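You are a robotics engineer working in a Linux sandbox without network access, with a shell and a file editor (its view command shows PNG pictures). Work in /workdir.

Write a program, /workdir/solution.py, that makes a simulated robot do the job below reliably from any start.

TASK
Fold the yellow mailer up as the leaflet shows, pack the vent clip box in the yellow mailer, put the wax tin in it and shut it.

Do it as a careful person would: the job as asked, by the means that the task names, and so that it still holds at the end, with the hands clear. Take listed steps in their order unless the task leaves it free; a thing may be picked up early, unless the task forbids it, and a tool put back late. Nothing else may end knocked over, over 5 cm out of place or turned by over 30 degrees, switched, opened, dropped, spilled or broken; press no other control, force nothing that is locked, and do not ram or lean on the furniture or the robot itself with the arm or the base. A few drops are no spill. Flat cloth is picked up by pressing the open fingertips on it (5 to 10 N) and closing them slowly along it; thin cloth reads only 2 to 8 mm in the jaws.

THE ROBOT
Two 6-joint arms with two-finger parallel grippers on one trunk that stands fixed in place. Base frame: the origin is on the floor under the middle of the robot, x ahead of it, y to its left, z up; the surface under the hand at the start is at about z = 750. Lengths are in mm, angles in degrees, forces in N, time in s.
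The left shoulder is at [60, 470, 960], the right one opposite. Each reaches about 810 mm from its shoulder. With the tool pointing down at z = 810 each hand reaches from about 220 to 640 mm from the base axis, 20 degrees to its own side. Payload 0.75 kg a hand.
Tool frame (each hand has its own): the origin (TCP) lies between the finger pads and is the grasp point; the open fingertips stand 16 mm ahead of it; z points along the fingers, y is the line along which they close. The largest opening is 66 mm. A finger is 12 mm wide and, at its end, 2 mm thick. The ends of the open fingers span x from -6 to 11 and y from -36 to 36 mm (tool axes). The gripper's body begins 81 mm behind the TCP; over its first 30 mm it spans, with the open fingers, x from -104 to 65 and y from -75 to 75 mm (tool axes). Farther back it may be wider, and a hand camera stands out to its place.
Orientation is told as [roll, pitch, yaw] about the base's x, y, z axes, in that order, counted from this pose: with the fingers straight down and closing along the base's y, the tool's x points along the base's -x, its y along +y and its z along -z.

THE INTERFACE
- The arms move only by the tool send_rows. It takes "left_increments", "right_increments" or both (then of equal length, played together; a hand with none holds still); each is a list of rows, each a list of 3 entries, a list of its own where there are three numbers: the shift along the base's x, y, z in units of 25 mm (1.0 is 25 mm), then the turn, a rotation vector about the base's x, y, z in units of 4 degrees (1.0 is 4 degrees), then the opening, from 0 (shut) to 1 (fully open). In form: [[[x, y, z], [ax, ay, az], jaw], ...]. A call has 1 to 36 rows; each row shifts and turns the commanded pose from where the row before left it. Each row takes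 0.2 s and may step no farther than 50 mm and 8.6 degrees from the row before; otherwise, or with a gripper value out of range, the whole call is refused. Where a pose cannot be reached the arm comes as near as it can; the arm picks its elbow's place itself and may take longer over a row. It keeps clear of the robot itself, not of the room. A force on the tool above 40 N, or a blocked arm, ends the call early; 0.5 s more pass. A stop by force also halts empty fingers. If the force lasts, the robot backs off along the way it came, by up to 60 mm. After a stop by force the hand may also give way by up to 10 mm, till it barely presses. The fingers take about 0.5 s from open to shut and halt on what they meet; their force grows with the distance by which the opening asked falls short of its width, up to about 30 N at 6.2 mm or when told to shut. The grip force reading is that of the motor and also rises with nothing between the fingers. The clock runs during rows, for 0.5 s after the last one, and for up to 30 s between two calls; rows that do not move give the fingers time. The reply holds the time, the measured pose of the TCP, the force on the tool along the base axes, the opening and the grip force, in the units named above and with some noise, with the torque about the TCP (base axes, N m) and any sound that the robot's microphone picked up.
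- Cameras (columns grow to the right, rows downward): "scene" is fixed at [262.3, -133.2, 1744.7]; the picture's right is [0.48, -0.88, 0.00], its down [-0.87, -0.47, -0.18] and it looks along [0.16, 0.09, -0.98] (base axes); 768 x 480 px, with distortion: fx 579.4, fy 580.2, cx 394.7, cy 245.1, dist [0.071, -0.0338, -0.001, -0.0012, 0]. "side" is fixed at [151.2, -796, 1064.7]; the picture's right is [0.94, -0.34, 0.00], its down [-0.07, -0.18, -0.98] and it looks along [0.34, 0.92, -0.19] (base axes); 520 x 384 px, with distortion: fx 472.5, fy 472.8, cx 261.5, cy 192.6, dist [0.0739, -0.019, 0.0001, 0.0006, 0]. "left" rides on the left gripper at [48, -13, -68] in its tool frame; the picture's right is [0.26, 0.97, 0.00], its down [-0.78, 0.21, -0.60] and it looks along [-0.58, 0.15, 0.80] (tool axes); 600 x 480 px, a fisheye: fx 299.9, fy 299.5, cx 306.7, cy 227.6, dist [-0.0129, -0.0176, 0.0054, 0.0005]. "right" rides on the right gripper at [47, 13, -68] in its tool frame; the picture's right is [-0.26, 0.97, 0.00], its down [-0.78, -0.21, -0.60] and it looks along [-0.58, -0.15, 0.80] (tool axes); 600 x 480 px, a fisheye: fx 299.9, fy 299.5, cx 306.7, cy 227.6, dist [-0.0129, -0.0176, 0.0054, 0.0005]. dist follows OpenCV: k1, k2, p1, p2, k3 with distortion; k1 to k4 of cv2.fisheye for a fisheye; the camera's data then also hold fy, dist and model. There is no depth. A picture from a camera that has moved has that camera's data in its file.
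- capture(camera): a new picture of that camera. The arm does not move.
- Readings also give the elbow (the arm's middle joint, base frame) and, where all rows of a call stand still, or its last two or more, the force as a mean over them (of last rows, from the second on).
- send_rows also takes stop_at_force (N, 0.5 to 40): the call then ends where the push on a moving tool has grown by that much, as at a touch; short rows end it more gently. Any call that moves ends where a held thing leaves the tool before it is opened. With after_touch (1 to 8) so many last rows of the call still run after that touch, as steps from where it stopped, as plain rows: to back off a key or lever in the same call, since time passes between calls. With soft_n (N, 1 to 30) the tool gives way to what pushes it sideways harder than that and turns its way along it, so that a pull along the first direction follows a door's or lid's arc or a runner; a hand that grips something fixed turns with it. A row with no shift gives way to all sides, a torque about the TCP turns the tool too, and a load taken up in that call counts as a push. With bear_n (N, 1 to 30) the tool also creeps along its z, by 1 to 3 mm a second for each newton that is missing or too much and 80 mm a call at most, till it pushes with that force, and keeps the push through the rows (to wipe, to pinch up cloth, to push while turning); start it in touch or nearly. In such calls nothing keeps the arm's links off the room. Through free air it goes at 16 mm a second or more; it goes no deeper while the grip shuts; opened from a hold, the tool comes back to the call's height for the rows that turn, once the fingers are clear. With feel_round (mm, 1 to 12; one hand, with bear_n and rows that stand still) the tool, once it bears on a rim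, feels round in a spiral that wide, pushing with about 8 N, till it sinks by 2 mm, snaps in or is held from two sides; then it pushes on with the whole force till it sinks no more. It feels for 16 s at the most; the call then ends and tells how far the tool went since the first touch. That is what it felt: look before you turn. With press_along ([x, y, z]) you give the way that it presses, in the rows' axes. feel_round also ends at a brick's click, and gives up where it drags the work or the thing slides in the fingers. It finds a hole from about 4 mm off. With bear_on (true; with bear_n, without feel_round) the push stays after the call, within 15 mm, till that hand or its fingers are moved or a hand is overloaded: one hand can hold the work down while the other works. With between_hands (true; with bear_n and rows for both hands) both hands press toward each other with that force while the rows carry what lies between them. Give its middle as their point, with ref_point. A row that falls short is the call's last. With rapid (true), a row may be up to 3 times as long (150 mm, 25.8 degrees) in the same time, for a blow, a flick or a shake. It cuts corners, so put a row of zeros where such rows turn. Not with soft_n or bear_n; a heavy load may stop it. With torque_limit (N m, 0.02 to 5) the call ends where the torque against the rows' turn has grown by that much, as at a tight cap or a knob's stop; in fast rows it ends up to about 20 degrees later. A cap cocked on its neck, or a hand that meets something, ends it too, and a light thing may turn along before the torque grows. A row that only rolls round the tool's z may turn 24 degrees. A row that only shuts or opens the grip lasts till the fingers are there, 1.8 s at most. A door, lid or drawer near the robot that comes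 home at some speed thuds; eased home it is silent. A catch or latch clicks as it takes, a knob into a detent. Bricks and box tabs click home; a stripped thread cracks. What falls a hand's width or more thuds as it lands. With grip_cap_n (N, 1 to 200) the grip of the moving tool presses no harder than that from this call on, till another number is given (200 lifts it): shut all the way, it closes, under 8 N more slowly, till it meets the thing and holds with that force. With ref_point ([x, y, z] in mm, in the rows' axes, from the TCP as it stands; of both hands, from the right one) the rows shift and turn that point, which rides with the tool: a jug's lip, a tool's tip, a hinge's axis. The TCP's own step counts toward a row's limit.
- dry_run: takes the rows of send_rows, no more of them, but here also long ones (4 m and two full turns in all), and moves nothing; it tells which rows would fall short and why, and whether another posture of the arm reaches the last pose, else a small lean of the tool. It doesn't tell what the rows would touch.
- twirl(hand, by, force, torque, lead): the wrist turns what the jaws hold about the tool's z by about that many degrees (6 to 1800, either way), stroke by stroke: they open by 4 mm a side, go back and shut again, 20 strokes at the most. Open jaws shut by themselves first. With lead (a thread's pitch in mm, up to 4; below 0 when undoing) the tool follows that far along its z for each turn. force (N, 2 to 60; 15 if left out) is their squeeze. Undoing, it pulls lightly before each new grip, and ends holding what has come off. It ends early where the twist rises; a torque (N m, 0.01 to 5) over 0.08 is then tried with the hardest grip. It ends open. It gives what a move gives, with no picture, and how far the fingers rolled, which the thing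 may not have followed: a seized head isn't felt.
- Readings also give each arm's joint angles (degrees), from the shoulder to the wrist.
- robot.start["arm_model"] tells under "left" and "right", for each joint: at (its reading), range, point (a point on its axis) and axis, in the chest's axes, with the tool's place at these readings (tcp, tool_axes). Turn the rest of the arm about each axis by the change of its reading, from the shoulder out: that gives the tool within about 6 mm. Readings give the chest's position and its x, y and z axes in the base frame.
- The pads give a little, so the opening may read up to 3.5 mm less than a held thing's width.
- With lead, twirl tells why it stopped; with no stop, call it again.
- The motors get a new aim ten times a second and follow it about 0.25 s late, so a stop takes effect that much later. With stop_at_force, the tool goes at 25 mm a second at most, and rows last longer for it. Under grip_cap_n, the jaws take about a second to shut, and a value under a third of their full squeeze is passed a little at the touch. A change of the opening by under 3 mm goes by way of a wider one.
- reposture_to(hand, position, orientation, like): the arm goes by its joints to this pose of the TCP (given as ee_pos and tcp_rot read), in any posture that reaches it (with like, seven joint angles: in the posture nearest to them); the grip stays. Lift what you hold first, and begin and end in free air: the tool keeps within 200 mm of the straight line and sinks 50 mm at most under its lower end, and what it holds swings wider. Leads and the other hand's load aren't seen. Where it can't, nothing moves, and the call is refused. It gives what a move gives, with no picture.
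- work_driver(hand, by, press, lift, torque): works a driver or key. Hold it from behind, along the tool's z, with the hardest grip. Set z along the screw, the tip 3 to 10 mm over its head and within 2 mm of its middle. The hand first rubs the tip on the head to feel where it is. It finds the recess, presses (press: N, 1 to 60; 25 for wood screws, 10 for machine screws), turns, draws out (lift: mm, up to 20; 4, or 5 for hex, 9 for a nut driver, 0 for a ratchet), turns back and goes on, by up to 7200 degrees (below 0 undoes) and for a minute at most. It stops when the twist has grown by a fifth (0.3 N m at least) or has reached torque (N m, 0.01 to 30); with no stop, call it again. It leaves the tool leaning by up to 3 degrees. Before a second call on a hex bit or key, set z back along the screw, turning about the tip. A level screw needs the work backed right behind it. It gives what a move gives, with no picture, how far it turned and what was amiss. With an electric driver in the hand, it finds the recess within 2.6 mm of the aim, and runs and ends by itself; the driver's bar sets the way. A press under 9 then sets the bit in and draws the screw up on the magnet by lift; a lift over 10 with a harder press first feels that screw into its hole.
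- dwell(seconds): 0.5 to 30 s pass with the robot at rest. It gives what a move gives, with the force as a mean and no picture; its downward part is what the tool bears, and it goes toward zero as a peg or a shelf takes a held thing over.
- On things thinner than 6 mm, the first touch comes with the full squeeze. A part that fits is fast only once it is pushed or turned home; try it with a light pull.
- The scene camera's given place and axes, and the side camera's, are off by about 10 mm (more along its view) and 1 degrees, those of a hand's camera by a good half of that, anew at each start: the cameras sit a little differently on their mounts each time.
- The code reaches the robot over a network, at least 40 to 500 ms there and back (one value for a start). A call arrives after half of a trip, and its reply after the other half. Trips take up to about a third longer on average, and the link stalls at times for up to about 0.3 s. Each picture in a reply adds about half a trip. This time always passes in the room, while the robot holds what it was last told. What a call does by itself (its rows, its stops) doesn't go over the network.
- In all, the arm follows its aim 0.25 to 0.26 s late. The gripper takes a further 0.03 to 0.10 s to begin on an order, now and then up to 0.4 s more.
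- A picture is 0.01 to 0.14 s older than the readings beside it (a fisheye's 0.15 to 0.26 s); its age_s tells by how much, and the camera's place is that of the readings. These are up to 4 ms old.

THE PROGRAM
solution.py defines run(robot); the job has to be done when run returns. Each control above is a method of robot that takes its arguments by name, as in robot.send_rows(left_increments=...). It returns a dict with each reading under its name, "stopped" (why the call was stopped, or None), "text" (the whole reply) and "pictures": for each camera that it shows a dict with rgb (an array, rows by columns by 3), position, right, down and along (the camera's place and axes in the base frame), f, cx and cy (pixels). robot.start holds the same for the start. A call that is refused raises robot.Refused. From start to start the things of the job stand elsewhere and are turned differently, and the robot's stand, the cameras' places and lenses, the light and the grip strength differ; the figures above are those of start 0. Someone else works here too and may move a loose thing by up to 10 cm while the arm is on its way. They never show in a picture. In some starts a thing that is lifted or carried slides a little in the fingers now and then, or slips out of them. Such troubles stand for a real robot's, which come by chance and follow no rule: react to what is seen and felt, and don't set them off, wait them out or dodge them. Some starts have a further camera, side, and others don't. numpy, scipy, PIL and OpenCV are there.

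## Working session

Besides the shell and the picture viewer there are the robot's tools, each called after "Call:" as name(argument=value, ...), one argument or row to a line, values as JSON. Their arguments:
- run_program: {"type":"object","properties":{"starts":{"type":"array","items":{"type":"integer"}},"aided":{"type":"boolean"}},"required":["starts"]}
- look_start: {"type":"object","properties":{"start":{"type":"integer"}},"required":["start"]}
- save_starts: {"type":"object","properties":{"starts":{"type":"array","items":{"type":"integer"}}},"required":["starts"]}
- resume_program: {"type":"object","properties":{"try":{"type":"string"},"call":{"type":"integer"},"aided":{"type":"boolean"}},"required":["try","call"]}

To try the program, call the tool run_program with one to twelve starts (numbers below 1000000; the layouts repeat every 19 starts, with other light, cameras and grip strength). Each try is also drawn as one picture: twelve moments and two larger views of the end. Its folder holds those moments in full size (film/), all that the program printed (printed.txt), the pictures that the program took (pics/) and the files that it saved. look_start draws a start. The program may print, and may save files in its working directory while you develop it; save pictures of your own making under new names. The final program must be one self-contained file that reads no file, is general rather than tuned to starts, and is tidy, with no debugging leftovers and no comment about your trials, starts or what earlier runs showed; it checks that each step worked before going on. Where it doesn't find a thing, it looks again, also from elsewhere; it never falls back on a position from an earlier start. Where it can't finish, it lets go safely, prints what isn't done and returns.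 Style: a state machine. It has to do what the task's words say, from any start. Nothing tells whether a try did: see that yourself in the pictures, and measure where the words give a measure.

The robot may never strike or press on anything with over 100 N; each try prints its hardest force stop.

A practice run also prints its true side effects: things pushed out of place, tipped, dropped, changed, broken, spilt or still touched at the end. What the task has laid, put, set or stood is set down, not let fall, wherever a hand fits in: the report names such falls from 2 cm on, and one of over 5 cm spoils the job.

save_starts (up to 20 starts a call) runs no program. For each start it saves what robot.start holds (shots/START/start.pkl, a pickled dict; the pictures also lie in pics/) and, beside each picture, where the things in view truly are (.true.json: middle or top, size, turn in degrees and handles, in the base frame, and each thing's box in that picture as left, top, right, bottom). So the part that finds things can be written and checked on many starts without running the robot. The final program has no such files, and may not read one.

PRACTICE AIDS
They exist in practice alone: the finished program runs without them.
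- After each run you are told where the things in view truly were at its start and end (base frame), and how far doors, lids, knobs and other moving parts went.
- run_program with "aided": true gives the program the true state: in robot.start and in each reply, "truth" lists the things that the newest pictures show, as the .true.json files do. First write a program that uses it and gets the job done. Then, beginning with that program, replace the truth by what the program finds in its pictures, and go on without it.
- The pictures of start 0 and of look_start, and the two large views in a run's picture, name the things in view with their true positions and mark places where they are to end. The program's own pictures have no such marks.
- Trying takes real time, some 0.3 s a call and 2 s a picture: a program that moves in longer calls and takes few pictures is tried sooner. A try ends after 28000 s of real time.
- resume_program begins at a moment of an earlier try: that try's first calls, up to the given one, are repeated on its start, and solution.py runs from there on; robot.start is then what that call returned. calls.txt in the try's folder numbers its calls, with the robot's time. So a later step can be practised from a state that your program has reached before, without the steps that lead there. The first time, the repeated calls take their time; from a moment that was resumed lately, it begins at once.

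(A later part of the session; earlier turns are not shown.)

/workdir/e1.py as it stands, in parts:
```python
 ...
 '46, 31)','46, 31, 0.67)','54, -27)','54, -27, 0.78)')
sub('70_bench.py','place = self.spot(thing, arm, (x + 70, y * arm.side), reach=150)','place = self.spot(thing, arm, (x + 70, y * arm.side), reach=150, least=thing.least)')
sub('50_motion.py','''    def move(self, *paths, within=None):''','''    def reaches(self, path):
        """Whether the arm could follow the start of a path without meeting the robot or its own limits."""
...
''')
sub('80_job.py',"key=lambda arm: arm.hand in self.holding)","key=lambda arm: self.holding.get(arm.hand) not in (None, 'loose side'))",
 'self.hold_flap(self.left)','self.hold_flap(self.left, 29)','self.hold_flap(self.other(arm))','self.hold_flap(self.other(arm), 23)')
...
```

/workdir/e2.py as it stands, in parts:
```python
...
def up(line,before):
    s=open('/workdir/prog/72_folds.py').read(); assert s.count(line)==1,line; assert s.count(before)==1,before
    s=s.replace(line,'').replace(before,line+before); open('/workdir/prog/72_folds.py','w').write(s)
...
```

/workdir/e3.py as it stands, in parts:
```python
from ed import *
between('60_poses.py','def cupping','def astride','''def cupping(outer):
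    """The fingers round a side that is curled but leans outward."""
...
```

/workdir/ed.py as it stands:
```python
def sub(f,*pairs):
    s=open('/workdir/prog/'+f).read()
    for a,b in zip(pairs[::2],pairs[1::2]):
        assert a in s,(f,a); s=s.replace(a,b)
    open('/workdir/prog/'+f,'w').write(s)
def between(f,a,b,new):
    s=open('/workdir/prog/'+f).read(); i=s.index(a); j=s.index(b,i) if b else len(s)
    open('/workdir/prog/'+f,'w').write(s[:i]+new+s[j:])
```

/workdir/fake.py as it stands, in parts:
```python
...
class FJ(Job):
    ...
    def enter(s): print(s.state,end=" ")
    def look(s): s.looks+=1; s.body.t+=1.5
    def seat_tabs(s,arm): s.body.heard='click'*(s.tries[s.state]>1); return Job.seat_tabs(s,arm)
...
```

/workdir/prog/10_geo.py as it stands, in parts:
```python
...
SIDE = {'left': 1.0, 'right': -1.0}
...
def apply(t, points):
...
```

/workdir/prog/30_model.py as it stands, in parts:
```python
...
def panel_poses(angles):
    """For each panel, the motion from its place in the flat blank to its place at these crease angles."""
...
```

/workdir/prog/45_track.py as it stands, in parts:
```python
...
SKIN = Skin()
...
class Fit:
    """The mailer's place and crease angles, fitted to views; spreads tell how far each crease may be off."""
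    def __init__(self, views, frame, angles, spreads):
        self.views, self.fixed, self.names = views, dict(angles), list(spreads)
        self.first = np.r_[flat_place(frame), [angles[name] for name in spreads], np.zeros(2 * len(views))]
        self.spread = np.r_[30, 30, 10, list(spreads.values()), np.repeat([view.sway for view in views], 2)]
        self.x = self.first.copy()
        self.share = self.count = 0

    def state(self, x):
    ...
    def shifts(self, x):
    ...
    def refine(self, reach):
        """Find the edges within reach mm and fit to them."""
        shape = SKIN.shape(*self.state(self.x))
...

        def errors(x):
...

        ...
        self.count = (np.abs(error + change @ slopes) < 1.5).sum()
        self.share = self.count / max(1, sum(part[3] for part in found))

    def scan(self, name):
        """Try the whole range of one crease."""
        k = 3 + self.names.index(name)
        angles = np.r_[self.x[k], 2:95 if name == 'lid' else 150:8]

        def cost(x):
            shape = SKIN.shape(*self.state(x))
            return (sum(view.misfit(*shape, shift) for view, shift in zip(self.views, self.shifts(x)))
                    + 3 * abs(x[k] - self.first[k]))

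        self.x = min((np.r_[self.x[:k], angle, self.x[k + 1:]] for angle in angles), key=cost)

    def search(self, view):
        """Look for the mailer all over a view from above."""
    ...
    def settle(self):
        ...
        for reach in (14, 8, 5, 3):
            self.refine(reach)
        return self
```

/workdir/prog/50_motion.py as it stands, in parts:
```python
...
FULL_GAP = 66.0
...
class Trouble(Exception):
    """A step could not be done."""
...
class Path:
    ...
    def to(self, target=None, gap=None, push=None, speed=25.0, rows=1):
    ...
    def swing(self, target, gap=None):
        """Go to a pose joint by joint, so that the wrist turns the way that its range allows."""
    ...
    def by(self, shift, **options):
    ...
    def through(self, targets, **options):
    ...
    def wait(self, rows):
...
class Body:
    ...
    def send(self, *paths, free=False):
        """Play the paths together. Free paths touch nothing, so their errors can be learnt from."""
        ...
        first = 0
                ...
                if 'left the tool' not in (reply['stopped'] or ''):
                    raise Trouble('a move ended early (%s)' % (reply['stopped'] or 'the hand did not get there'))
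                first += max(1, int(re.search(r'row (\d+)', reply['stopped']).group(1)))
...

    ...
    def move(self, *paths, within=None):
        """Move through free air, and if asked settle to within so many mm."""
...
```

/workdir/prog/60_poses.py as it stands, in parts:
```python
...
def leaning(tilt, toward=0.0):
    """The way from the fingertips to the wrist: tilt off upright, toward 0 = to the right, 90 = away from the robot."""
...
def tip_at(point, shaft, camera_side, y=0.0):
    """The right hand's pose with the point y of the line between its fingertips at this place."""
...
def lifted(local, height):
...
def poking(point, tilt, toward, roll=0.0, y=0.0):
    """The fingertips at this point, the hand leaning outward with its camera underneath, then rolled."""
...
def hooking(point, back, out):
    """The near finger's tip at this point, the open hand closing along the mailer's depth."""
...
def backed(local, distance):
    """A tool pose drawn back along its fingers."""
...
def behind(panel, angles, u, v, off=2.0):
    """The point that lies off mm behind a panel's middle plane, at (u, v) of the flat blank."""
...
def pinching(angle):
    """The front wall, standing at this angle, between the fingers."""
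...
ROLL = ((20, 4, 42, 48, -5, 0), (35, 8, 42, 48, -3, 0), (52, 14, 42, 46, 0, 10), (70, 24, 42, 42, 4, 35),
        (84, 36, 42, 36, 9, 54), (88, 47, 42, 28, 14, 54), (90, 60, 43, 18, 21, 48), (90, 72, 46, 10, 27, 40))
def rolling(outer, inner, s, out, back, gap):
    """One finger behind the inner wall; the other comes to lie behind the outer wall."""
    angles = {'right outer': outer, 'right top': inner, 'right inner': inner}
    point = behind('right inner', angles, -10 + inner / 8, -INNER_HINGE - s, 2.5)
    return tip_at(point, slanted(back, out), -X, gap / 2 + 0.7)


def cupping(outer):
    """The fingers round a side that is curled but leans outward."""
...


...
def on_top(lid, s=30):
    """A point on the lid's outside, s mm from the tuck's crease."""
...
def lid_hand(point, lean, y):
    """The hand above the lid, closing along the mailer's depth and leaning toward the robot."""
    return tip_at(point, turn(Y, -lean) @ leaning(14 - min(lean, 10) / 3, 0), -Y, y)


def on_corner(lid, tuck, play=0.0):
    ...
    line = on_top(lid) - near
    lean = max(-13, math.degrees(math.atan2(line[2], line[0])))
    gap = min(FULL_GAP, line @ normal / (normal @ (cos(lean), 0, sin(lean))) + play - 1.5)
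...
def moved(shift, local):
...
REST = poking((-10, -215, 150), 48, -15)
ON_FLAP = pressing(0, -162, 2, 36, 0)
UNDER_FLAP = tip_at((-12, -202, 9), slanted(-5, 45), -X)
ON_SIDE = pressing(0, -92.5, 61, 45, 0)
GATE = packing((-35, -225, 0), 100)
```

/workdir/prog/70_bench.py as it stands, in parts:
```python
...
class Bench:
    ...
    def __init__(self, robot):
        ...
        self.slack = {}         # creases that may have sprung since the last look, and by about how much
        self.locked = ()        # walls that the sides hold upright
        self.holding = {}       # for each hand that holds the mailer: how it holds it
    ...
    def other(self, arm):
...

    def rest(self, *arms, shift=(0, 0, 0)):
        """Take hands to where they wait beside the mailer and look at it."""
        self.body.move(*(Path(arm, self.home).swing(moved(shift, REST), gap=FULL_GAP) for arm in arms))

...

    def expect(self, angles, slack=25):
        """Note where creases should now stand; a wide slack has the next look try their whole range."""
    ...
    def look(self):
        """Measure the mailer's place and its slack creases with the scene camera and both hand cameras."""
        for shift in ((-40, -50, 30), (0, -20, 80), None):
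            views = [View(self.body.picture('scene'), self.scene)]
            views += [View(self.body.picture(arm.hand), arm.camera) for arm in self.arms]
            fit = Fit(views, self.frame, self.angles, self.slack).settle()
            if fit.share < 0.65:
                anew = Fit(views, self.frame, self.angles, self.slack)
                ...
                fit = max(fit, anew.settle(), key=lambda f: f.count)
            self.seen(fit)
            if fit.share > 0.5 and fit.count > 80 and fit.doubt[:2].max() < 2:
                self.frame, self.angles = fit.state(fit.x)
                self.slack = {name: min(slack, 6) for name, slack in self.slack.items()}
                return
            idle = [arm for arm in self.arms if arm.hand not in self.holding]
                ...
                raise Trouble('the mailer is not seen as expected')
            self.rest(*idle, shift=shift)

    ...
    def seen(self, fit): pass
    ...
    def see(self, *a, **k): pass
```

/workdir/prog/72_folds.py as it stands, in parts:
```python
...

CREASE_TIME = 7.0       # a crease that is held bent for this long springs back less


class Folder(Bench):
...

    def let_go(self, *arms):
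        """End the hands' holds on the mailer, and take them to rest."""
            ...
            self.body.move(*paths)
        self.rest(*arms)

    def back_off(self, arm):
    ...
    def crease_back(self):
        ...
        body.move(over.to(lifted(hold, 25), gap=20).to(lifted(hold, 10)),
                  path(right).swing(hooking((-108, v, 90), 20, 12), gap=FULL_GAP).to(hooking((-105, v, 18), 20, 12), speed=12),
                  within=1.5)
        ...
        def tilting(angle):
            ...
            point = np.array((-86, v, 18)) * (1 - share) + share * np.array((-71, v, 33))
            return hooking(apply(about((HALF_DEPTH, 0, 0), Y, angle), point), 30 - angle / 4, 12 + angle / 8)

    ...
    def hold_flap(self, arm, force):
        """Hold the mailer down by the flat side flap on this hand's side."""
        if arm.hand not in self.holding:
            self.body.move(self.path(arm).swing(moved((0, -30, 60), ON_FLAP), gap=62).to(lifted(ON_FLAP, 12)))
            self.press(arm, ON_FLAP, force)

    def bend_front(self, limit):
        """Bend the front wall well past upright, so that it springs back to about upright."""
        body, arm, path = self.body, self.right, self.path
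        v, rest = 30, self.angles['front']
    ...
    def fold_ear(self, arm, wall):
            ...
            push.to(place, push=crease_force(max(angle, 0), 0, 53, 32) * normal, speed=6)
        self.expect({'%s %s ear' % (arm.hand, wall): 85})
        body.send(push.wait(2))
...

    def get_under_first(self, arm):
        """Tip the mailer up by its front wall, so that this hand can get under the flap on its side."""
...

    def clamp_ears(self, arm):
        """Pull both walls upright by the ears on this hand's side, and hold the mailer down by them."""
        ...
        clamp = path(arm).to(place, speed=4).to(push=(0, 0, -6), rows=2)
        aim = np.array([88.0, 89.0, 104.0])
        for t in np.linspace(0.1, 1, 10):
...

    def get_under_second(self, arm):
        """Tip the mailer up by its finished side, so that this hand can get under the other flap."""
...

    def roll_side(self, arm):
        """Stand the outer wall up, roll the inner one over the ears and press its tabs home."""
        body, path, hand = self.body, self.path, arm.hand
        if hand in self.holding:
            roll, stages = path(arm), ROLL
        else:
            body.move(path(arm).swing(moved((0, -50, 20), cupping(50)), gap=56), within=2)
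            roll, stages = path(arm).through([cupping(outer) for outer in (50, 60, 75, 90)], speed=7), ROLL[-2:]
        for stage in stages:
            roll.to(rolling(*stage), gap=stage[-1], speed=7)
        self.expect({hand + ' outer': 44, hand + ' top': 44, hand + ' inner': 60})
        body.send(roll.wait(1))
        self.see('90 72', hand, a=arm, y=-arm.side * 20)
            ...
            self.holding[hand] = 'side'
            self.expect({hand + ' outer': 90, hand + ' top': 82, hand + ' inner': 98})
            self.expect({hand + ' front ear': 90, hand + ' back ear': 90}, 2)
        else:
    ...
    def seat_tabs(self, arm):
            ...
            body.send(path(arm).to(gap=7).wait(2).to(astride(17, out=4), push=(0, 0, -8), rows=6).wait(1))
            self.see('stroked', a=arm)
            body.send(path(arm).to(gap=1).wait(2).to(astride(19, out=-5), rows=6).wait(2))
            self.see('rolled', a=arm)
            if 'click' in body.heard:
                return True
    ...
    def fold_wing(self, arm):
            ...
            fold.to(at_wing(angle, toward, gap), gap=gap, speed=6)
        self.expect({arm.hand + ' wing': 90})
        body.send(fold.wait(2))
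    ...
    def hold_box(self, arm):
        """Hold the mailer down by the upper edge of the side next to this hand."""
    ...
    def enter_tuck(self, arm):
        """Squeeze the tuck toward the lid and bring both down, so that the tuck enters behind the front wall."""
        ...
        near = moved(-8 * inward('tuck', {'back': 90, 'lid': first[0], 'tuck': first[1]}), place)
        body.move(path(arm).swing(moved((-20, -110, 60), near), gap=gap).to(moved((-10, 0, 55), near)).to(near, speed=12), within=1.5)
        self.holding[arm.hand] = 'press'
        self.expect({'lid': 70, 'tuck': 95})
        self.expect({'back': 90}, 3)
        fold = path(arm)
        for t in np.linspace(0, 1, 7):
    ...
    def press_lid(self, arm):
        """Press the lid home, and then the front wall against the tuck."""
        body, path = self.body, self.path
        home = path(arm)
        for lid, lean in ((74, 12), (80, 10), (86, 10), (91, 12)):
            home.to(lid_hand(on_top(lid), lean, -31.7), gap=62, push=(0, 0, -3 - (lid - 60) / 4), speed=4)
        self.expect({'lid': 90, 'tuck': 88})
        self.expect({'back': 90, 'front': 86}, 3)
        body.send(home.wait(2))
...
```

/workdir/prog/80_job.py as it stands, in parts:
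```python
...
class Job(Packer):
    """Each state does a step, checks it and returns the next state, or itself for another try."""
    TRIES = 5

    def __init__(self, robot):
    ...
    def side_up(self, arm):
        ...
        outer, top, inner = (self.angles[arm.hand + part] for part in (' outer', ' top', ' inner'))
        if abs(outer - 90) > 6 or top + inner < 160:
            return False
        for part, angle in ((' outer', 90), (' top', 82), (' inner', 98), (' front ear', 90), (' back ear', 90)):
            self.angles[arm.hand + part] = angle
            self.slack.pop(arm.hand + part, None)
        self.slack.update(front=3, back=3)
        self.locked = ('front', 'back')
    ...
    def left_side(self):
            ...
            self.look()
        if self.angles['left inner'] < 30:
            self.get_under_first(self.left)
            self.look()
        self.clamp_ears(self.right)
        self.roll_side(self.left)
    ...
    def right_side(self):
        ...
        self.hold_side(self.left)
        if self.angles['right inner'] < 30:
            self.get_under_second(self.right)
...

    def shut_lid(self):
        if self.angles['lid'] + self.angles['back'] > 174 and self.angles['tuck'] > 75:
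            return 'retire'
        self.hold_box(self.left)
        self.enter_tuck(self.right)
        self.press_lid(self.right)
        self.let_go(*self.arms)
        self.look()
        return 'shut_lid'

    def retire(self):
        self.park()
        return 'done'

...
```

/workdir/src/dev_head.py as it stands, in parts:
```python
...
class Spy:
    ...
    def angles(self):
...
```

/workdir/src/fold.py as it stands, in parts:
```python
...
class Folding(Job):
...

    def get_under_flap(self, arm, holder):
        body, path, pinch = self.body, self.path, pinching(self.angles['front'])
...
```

```bash
cd /workdir; cat > e.py <<'E'
from ed import *
sub('45_track.py',"        self.share = self.count = 0\n","        self.share = self.count = self.merit = 0\n",
"""        self.share = self.count / max(1, sum(part[3] for part in found))
""","""        self.share = self.count / max(1, sum(part[3] for part in found))

    def misfit(self, x):
        shape = SKIN.shape(*self.state(x))
        return sum(view.misfit(*shape, shift) for view, shift in zip(self.views, self.shifts(x)))
""","""        angles = np.r_[self.x[k], 2:95 if name == 'lid' else 150:8]

        def cost(x):
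            shape = SKIN.shape(*self.state(x))
            return (sum(view.misfit(*shape, shift) for view, shift in zip(self.views, self.shifts(x)))
                    + 3 * abs(x[k] - self.first[k]))

        self.x = min((np.r_[self.x[:k], angle, self.x[k + 1:]] for angle in angles), key=cost)
""","""        angles = np.r_[self.x[k], 2:95 if name == 'lid' else 150:8]
        self.x = min((np.r_[self.x[:k], angle, self.x[k + 1:]] for angle in angles),
                     key=lambda x: self.misfit(x) + 3 * abs(x[k] - self.first[k]))
""","""            self.refine(reach)
        return self
""","""            self.refine(reach)
        self.merit = self.count * (1.5 - 0.5 / max(self.share, 0.1)) - self.misfit(self.x) / 60
        return self
""")
sub('50_motion.py',"""raise Trouble('a move ended early (%s)' % (reply['stopped'] or 'the hand did not get there'))""","""raise Trouble('a move was stopped' if reply['stopped'] else 'a hand did not get there')""")
sub('60_poses.py',"ON_FLAP = ","LID_VIEW = poking((-25, -215, 150), 48, 0)\nON_FLAP = ",
"UNDER_FLAP = tip_at((-12, -202, 9)","UNDER_FLAP = tip_at((-14, -203, 9)",
"def cupping(","""def side_angles(hand, outer, top, inner):
    return {hand + ' outer': outer, hand + ' top': top, hand + ' inner': inner}


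def cupping(""","    angles = {'right outer': outer, 'right top': inner, 'right inner': inner}\n    point = behind('right inner', angles, -10",
"    point = behind('right inner', side_angles('right', outer, inner, inner), -10")
sub('70_bench.py',"        self.locked = () ","        self.guesses = []       # ways in which the last step may have left them\n        self.locked = () ",
"def rest(self, *arms, shift=(0, 0, 0)):","def rest(self, *arms, place=REST):","swing(moved(shift, REST), gap","swing(place, gap",
"self.rest(*idle, shift=shift)","self.rest(*idle, place=moved(shift, LID_VIEW))","((-40, -50, 30), (0, -20, 80), None)","((0, -40, 20), (15, -20, 80), None)")
between('70_bench.py',"    def expect(","    def look(",'''    def expect(self, angles, slack=25, otherwise=None):
        """Note where creases should now stand; a wide slack has the next look try their whole range."""
        self.angles.update(angles)
        self.slack.update(dict.fromkeys(angles, slack))
        self.guesses += [angles, otherwise] if otherwise else []

    def best_fit(self, views):
        fits = [Fit(views, self.frame, self.angles, self.slack).settle()]
        if fits[0].share < 0.65:
            fits.append(Fit(views, self.frame, self.angles, self.slack))
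            fits[1].search(views[0])
            fits[1].settle()
        best = max(fits, key=lambda fit: fit.merit)
        for guess in self.guesses:
            slack = {**self.slack, **dict.fromkeys(guess, 7)}
            fits.append(Fit(views, best.state(best.x)[0], {**self.angles, **guess}, slack).settle())
        return max(fits, key=lambda fit: fit.merit)

''')
between('70_bench.py',"            fit = Fit(views, self.frame, self.angles, self.slack).settle()\n            if fit.share < 0.65","            self.seen(fit)","            fit = self.best_fit(views)\n")
sub('70_bench.py',"                self.slack = {name: min(slack, 6) for name, slack in self.slack.items()}\n","                self.slack, self.guesses = {name: min(slack, 6) for name, slack in self.slack.items()}, []\n")
sub('72_folds.py',"def let_go(self, *arms):","def let_go(self, *arms, place=REST):","        self.rest(*arms)\n","        self.rest(*arms, place=place)\n",
"hooking((-108, v, 90), 20, 12), gap=FULL_GAP).to(hooking((-105, v, 18), 20, 12)","hooking((-106, v, 90), 14, 12), gap=FULL_GAP).to(hooking((-104, v, 18), 14, 12)",
"point), 30 - angle / 4, 12","point), min(22 + angle, 30 - angle / 4), 12",
"self.expect({'%s %s ear' % (arm.hand, wall): 85})","name = '%s %s ear' % (arm.hand, wall)\n        self.expect({name: 87}, otherwise={name: 5})",
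"self.expect({arm.hand + ' wing': 90})","self.expect({arm.hand + ' wing': 93}, otherwise={arm.hand + ' wing': 5})",
"np.array([88.0, 89.0, 104.0])","np.array([89.0, 88.0, 104.0])",
"self.expect({hand + ' outer': 44, hand + ' top': 44, hand + ' inner': 60})","self.expect(side_angles(hand, 46, 45, 62), otherwise=side_angles(hand, 10, 5, 5))",
"""            self.expect({hand + ' outer': 90, hand + ' top': 82, hand + ' inner': 98})
""","""            self.guesses.append(side_angles(hand, 90, 82, 98))
""","""            self.see('stroked', a=arm)
""","""            self.see('stroked', a=arm)
            if arm.width < 7.8:
                break
""")
between('72_folds.py',"    def get_under_first(","    def clamp_ears(",'''    def raise_flap(self, arm):
        """Tip the mailer up by its front wall, get under the flap on this hand's side and crease it, so that it stays up."""
        body, path, holder, pinch = self.body, self.path, self.other(arm), pinching(self.angles['front'])
        body.move(path(holder).swing(moved((0, -30, 0), backed(pinch, 85)), gap=30).to(backed(pinch, 38), speed=15),
                  path(arm).swing(moved((0, -50, 50), UNDER_FLAP), gap=0), within=1.5)
        body.move(path(holder).to(pinch, speed=10))
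        self.pinch(holder, 'front wall')
        body.move(path(arm).to(moved((0, -32, 0), UNDER_FLAP)), path(holder).to(lifted(pinch, 34), speed=6))
        self.see('lifted', a=arm)
        self.holding[arm.hand] = 'flap'
        self.expect(side_angles(arm.hand, 26, 6, 6), 10, side_angles(arm.hand, 2, 0, 0))
        body.move(path(arm).to(moved((0, -5, 0), UNDER_FLAP), speed=8).to(lifted(UNDER_FLAP, 12), speed=4))
        body.send(path(holder).to(pinch, speed=6).to(push=(0, 0, -6), rows=2).wait(1))
        self.see('under', a=arm)
        crease = path(arm)
        for stage in ROLL[:3]:
            crease.to(rolling(*stage), gap=stage[-1], speed=7)
        body.send(crease.wait(10))
        self.see('creased', a=arm)
        del self.holding[arm.hand]
        body.move(path(arm).through([rolling(*ROLL[1]), rolling(*ROLL[0]), BELOW_FLAP], gap=0, speed=10).by((0, -45, 0)))
        self.let_go(holder, arm)

''')
sub('60_poses.py',"ON_SIDE = ","BELOW_FLAP = rolling(9, 2, 42, 48, -5, 0)\nON_SIDE = ")
between('72_folds.py',"        if hand in self.holding:\n            roll, stages","        for stage in stages:\n            roll.to(",'''        if hand in self.holding:
            roll, stages = path(arm), ROLL
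        elif self.is_curled(hand):
            body.move(path(arm).swing(moved((0, -50, 20), cupping(50)), gap=56), within=2)
            roll, stages = path(arm).through([cupping(outer) for outer in (50, 60, 75, 90)], speed=7), ROLL[-2:]
        else:
            body.move(path(arm).swing(moved((0, -55, 40), BELOW_FLAP), gap=0).to(moved((0, -32, 0), BELOW_FLAP)), within=2)
            roll, stages = path(arm).to(BELOW_FLAP, speed=8), ROLL
''')
sub('72_folds.py',"    def roll_side(",'''    def is_curled(self, hand):
        return self.angles[hand + ' top'] + self.angles[hand + ' inner'] > 70

    def is_raised(self, hand):
        """Whether a finger can get under the end of this side's flap."""
        end = apply(panel_poses(self.angles)[hand + ' inner'], (0, 216 * SIDE[hand], 0))
        return end[2] > 30 or self.is_curled(hand)

    def roll_side(''',
"        self.expect({'lid': 70, 'tuck': 95})\n        self.expect({'back': 90}, 3)\n","        self.expect({'lid': 57, 'tuck': 75})\n        self.expect({'back': 90}, 3)\n",
"""        home = path(arm)
        for lid, lean in ((74, 12), (80, 10), (86, 10), (91, 12)):
""","""        if arm.hand not in self.holding:
            over = lid_hand(on_top(62), 12, -31.7)
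            body.move(path(arm).swing(moved((0, -110, 40), over), gap=62).to(over), within=1.5)
            self.holding[arm.hand] = 'press'
        home = path(arm)
        for lid, lean in ((74, 12), (80, 10), (86, 10), (91, 12)):
""","self.expect({'lid': 90, 'tuck': 88})\n        self.expect({'back': 90, 'front': 86}, 3)","self.expect({'lid': 90, 'tuck': 88}, otherwise={'lid': 60, 'tuck': 80})\n        self.expect({'back': 90}, 3)\n        self.expect({'front': 86}, 6)")
sub('80_job.py',"if abs(outer - 90) > 6 or top + inner < 160:","if abs(outer - 90) > 14 or top + inner < 150:",
"""        if self.angles['left inner'] < 30:
            self.get_under_first(self.left)
            self.look()
""","""        if not self.is_raised('left'):
            self.raise_flap(self.left)
            self.look()
            return 'left_side'
""","if self.angles['right inner'] < 30:","if not self.is_raised('right'):","get_under_second","get_under_flap")
sub('72_folds.py',"get_under_second","get_under_flap")
between('80_job.py',"    def shut_lid(","    def retire(",'''    def shut_lid(self):
        lid = self.angles['lid'] + self.angles['back'] - 90
        if lid > 84 and self.angles['front'] > 84:
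            return 'retire'
        self.hold_box(self.left)
        if lid < 68:
            self.enter_tuck(self.right)
        self.press_lid(self.right)
        self.let_go(*self.arms, place=LID_VIEW)
        self.look()
        return 'shut_lid'

''')
sub('80_job.py',"    TRIES = 5\n","    TRIES = 6\n")
E
python3 e.py; cat fake.py
```

```text
# fake.py x y [x y ...]: play the job with a perfect robot, check joints and clearances
exec(open('pg.py').read())
np.set_printoptions(precision=0,suppress=True)
class FR:
    class Refused(Exception): pass
    start=pickle.load(open('shots/14/start.pkl','rb'))
REC=[]
class FB(Body):
    def send(self,*paths,free=False):
        n=max(len(p.steps) for p in paths); job=self.job
        rec=dict(label=job.state+'/'+[f.function for f in inspect.stack() if f.function not in('send','move','carry')][0],free=free,frame=job.frame,angles=dict(job.angles),q={h:a.q for h,a in self.arms.items()},steps={h:[(a.aim,a.gap)]*n for h,a in self.arms.items()},moving=[p.arm.hand for p in paths])
        for p in paths:
            p.wait(n-len(p.steps)); a=p.arm; rec['steps'][a.hand]=[x[:2] for x in p.steps]
            for r in a.rows(p.steps,False):
                if np.linalg.norm(r[0])>1.95 or np.linalg.norm(r[1])>2.1: print('BIG ROW',rec['label'],np.linalg.norm(r[0]),np.linalg.norm(r[1]))
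            a.q=a.goal.copy(); a.width=max(a.gap,2) if not job.carried else job.carried[0].width
        REC.append(rec); self.t+=n*.2+.8*math.ceil(n/36)
    def dwell(self,s): self.t+=s
    def reaches(self,p): return True
import inspect
class FJ(Job):
    def __init__(s,blank,box,tin):
        super().__init__(FR); s.body.__class__=FB; s.body.job=s; s.body.t=0; s.frame=flat_pose(*blank); s.home=flat_pose(350,np.clip(blank[1],-25,30),0); s.where={BOX:np.array(box,float),TIN:np.array(tin,float)}; s.state='place_blank'; s.looks=0; s.park()
    def enter(s): print(s.state,end=" ")
    def look(s): s.looks+=1; s.body.t+=1.5
    def seat_tabs(s,arm): s.body.heard='click'*(s.tries[s.state]>1); return Job.seat_tabs(s,arm)
    def find(s,t): return s.where[t]
    def spot(s,t,arm,near,*a,**k): return np.r_[near[:2],s.where[t][2]] if not s.is_inside(np.r_[near[:2],0]) else np.r_[apply(s.frame,(3,t.berth,0))[:2],0]
def report(REC,near=6,low=None):
    for rec in REC:
        for h in rec['moving']:
            st=rec['steps'][h]; oh=[x for x in HANDS if x!=h][0]; worst={}; q=rec['q'][h]; q5=999; bad=''; reach=0
            for k,(T,g) in enumerate(st):
                q,txt=joints(h,T,q); q5=min(q5,abs(q[4])); reach=max(reach,np.linalg.norm(T[:3,3]-199.7*T[:3,2]-(60,470*SIDE[h],960)))
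                if '!!' in txt: bad=txt
                if k%2 and k<len(st)-1 or k and np.allclose(T,st[k-1][0]): continue
                if low is not None: low.append((rec['label'],np.concatenate([apply(inverse(rec['frame'])@T,x[2]) for x in hulls(h,g).values()])))
                oT,og=rec['steps'][oh][k]
                for d,p,t in gclear(h,T,g,rec['frame'],rec['angles'],(oh,oT,og) if np.linalg.norm(oT[:3,3]-T[:3,3])<300 else None,near+10):
                    card=not t.startswith(('table','stand','other'))
                    if d>near and not t.startswith('other'): continue
                    if not rec['free'] and (card or p in('f+','f-') and t=='table'): continue
                    if card and p in('f+','f-') and k<3: continue
                    key=(p,t.split('[')[0])
                    if d<worst.get(key,(99,))[0]: worst[key]=(d,k)
            o=['%s-%s %.0f@%d/%d'%(*a,d,k,len(st)) for a,(d,k) in sorted(worst.items(),key=lambda x:x[1])[:3]]
            if o or bad or q5<14 or reach>592: print('  %s %s:'%(rec['label'],h[0]),'; '.join(o),bad,'q5=%.0f'%q5 if q5<14 else '','reach %.0f'%reach if reach>592 else '')
if __name__=='__main__':
    y=float(sys.argv[1]); j=FJ((370,y,0),(555,y+215,-10),(555,y-215,0)); j.run(); print('t',j.body.t,'looks',j.looks,'calls',len(REC))
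    low=[]; report(REC,low=low); pickle.dump(low,open('low.pkl','wb'))
```

```bash
cd /workdir; cat > e.py <<'E'
from ed import *
sub('72_folds.py',"""            self.guesses.append(side_angles(hand, 90, 82, 98))
            self.expect({hand + ' front ear': 90, hand + ' back ear': 90}, 2)
""","""            self.expect(side_angles(hand, *DOUBLED), 4)
            self.expect({hand + ' front ear': 90, hand + ' back ear': 90}, 2)
""","self.expect(side_angles(hand, 46, 45, 62), otherwise=side_angles(hand, 10, 5, 5))","self.expect(side_angles(hand, 46, 45, 62), 25, side_angles(hand, 10, 5, 5), side_angles(hand, *DOUBLED))",
"self.expect({name: 87}, otherwise={name: 5})","self.expect({name: 87}, 25, {name: 5})","93}, otherwise={","93}, 25, {","88}, otherwise={","88}, 25, {",
"CREASE_TIME = 7.0       # a crease that is held bent for this long springs back less\n","CREASE_TIME = 7.0       # a crease that is held bent for this long springs back less\nDOUBLED = (90, 82, 98)  # the three creases of a finished side\n")
sub('70_bench.py',"def expect(self, angles, slack=25, otherwise=None):","def expect(self, angles, slack=25, *others):","[angles, otherwise] if otherwise else []","[angles, *others] if others else []",
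'"""Note where creases should now stand; a wide slack has the next look try their whole range."""','"""Note where creases should stand now, or may else; a wide slack has the next look try their whole range."""')
between('80_job.py',"        for part, angle in ((' outer', 90)","        self.slack.update(front=3","""        fixed = {**side_angles(arm.hand, *DOUBLED), arm.hand + ' front ear': 90, arm.hand + ' back ear': 90}
        self.angles.update(fixed)
        self.slack = {name: slack for name, slack in self.slack.items() if name not in fixed}
""")
E
python3 e.py; sed -i 's/s.tries\[s.state\]>1); return/s.tries[s.state]>1+(s.state=="left_side")); arm.width=9; return/; s/a.width=max(a.gap,2) if/a.width=max(a.gap,9 if "seat" in rec["label"] else 2) if/' fake.py; python3 fake.py 10 2>&1 | cut -c1-200
```

```text
place_blank lift_front lift_back stand_front stand_back right_ears right_ears left_ears left_ears left_side left_side left_side left_side right_side right_side right_side pack_box pack_tin right_wing 
t 837.1999999999996 looks 29 calls 192
  place_blank/let_go l: f+-table 2@0/8; f--table 2@0/8   
  place_blank/let_go r: f+-table 2@0/8; f--table 2@0/8   
  lift_front/hook_front r: rail-stand 4@4/35   
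  lift_front/hook_front r: f+-front 2@4/11   
  lift_back/crease_back r: f+-front 6@24/28   
  lift_back/crease_back l: f+b-lid -13@0/22; rail-tuck -12@0/22; rail-lid -12@0/22   
  stand_front/bend_front r: rail-stand 6@0/27; d405-other d405 11@24/27   
  stand_front/bend_front r: f+-front -2@4/15; d405-other d405 15@0/15   
  stand_back/bend_back r: f+-tuck 3@24/26; f+-right wing 4@24/26   
  stand_back/bend_back r: d405-tuck -20@4/21; f-b-lid -13@2/21; f+b-right wing -13@6/21   
  right_ears/fold_ear r: f+-right front ear -2@4/11; f--right front ear -2@4/11; rail-right wing 0@0/11   
  right_ears/fold_ear r: rail-right wing -7@0/11; f--right back ear -3@4/11; f+-right back ear -2@4/11   
  left_ears/let_go l: f+-table 2@0/8; f--table 2@0/8   
  left_ears/fold_ear l: f--left front ear -2@4/11; f+-left front ear -2@4/11; rail-left wing 0@0/11   
  left_ears/fold_ear l: rail-left wing -7@0/11; f+-left back ear -3@4/11; f--left back ear -2@4/11   
  left_side/let_go r: f+-table 2@0/8; f--table 2@0/8   
  left_side/raise_flap r: f+-front -2@4/7; f--front 0@4/7   
  left_side/raise_flap l: f--left inner -3@6/14; f+-left inner 0@4/14   
  left_side/let_go l: f+-left inner -10@10/32; f+-left top -5@24/32; f+-left outer -4@24/32   
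  left_side/let_go r: f+-right front ear -0@4/13; f--right back ear -0@4/13; rail-right wing 5@0/13   
  left_side/let_go l: f-b-front 4@0/15; d405-tuck 5@0/15   
  left_side/let_go r: f+-right front ear -0@4/15; f--right back ear -0@4/15; rail-right wing 5@0/15   
  right_side/get_under_flap l: f--left top -7@4/6; f--left outer -5@4/6; f--left front ear -5@4/6   
  right_side/seat_tabs r: rail-other rail 11@8/11   
  right_side/seat_tabs r: rail-other rail 11@0/7   
  right_side/seat_tabs r: rail-other rail 11@8/11   
  right_side/seat_tabs r: rail-other rail 11@0/7   
  right_side/seat_tabs r: rail-other rail 11@8/11   
  right_side/seat_tabs r: rail-other rail 11@0/7   
  right_side/let_go r: f--right inner -10@8/32; f--right top -5@24/32; f--right outer -4@24/32   
  right_side/seat_tabs r: rail-other rail 11@8/11   
  right_side/let_go l: rail-other rail 10@0/15   
  right_side/let_go r: f+b-front 6@0/15; rail-other rail 11@0/15   
  pack_box/set_down l: f+-front 6@6/8; f--front 6@6/8   
  pack_tin/set_down r: f+-front 6@6/8; f--front 6@6/8   
  right_wing/fold_wing r: f+-right wing 0@20/22; f--right wing 5@20/22   
  right_wing/fold_wing r: f--lid 2@4/10; f--right wing 3@4/10; f+-right wing 4@4/10   
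  right_wing/let_go l: f+b-tuck -10@0/16; f+-tuck -6@6/16; f+-lid -3@4/16   
  left_wing/fold_wing l: f--left wing 0@20/22; f+-left wing 5@20/22   
  left_wing/fold_wing l: f+-lid 2@4/10; f+-left wing 3@4/10; f--left wing 4@4/10   
  fold_tuck/crease_tuck r: f--tuck -11@6/10; f-b-tuck -10@0/10; f--lid 1@4/10   
  shut_lid/hold_box l: f+-left wing 5@6/8   
  shut_lid/enter_tuck r:    reach 601
```

```bash
cd /workdir; cat > e.py <<'E'
from ed import *
sub('60_poses.py',"lean = max(-13,","lean = max(-10,")
sub('72_folds.py',"swing(moved((-20, -110, 60), near), gap=gap).to(moved((-10, 0, 55), near))","swing(moved((-20, -110, 45), near), gap=gap).to(moved((-6, 0, 36), near))")
E
python3 e.py; python3 fake.py 30 2>&1 | grep "shut_lid/\|reach\|!!\|BIG" | cut -c1-200; python3 b2.py -p
```

```text
  shut_lid/enter_tuck r:  q[ 46  58  12  19 103 -37] !!  reach 607
  shut_lid/enter_tuck r:    reach 597
```

```bash
cd /workdir; cat > e.py <<'E'
from ed import *
sub('60_poses.py',"leaning(14 - min(lean, 10) / 3, 0)","leaning(21 - lean / 3, 0)")
E
python3 e.py; python3 fake.py 30 2>&1 | grep "shut_lid/\|reach\|!!\|BIG" | cut -c1-200; python3 b2.py -p
```

```text
  shut_lid/enter_tuck r: f+-tuck 6@20/22   
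```

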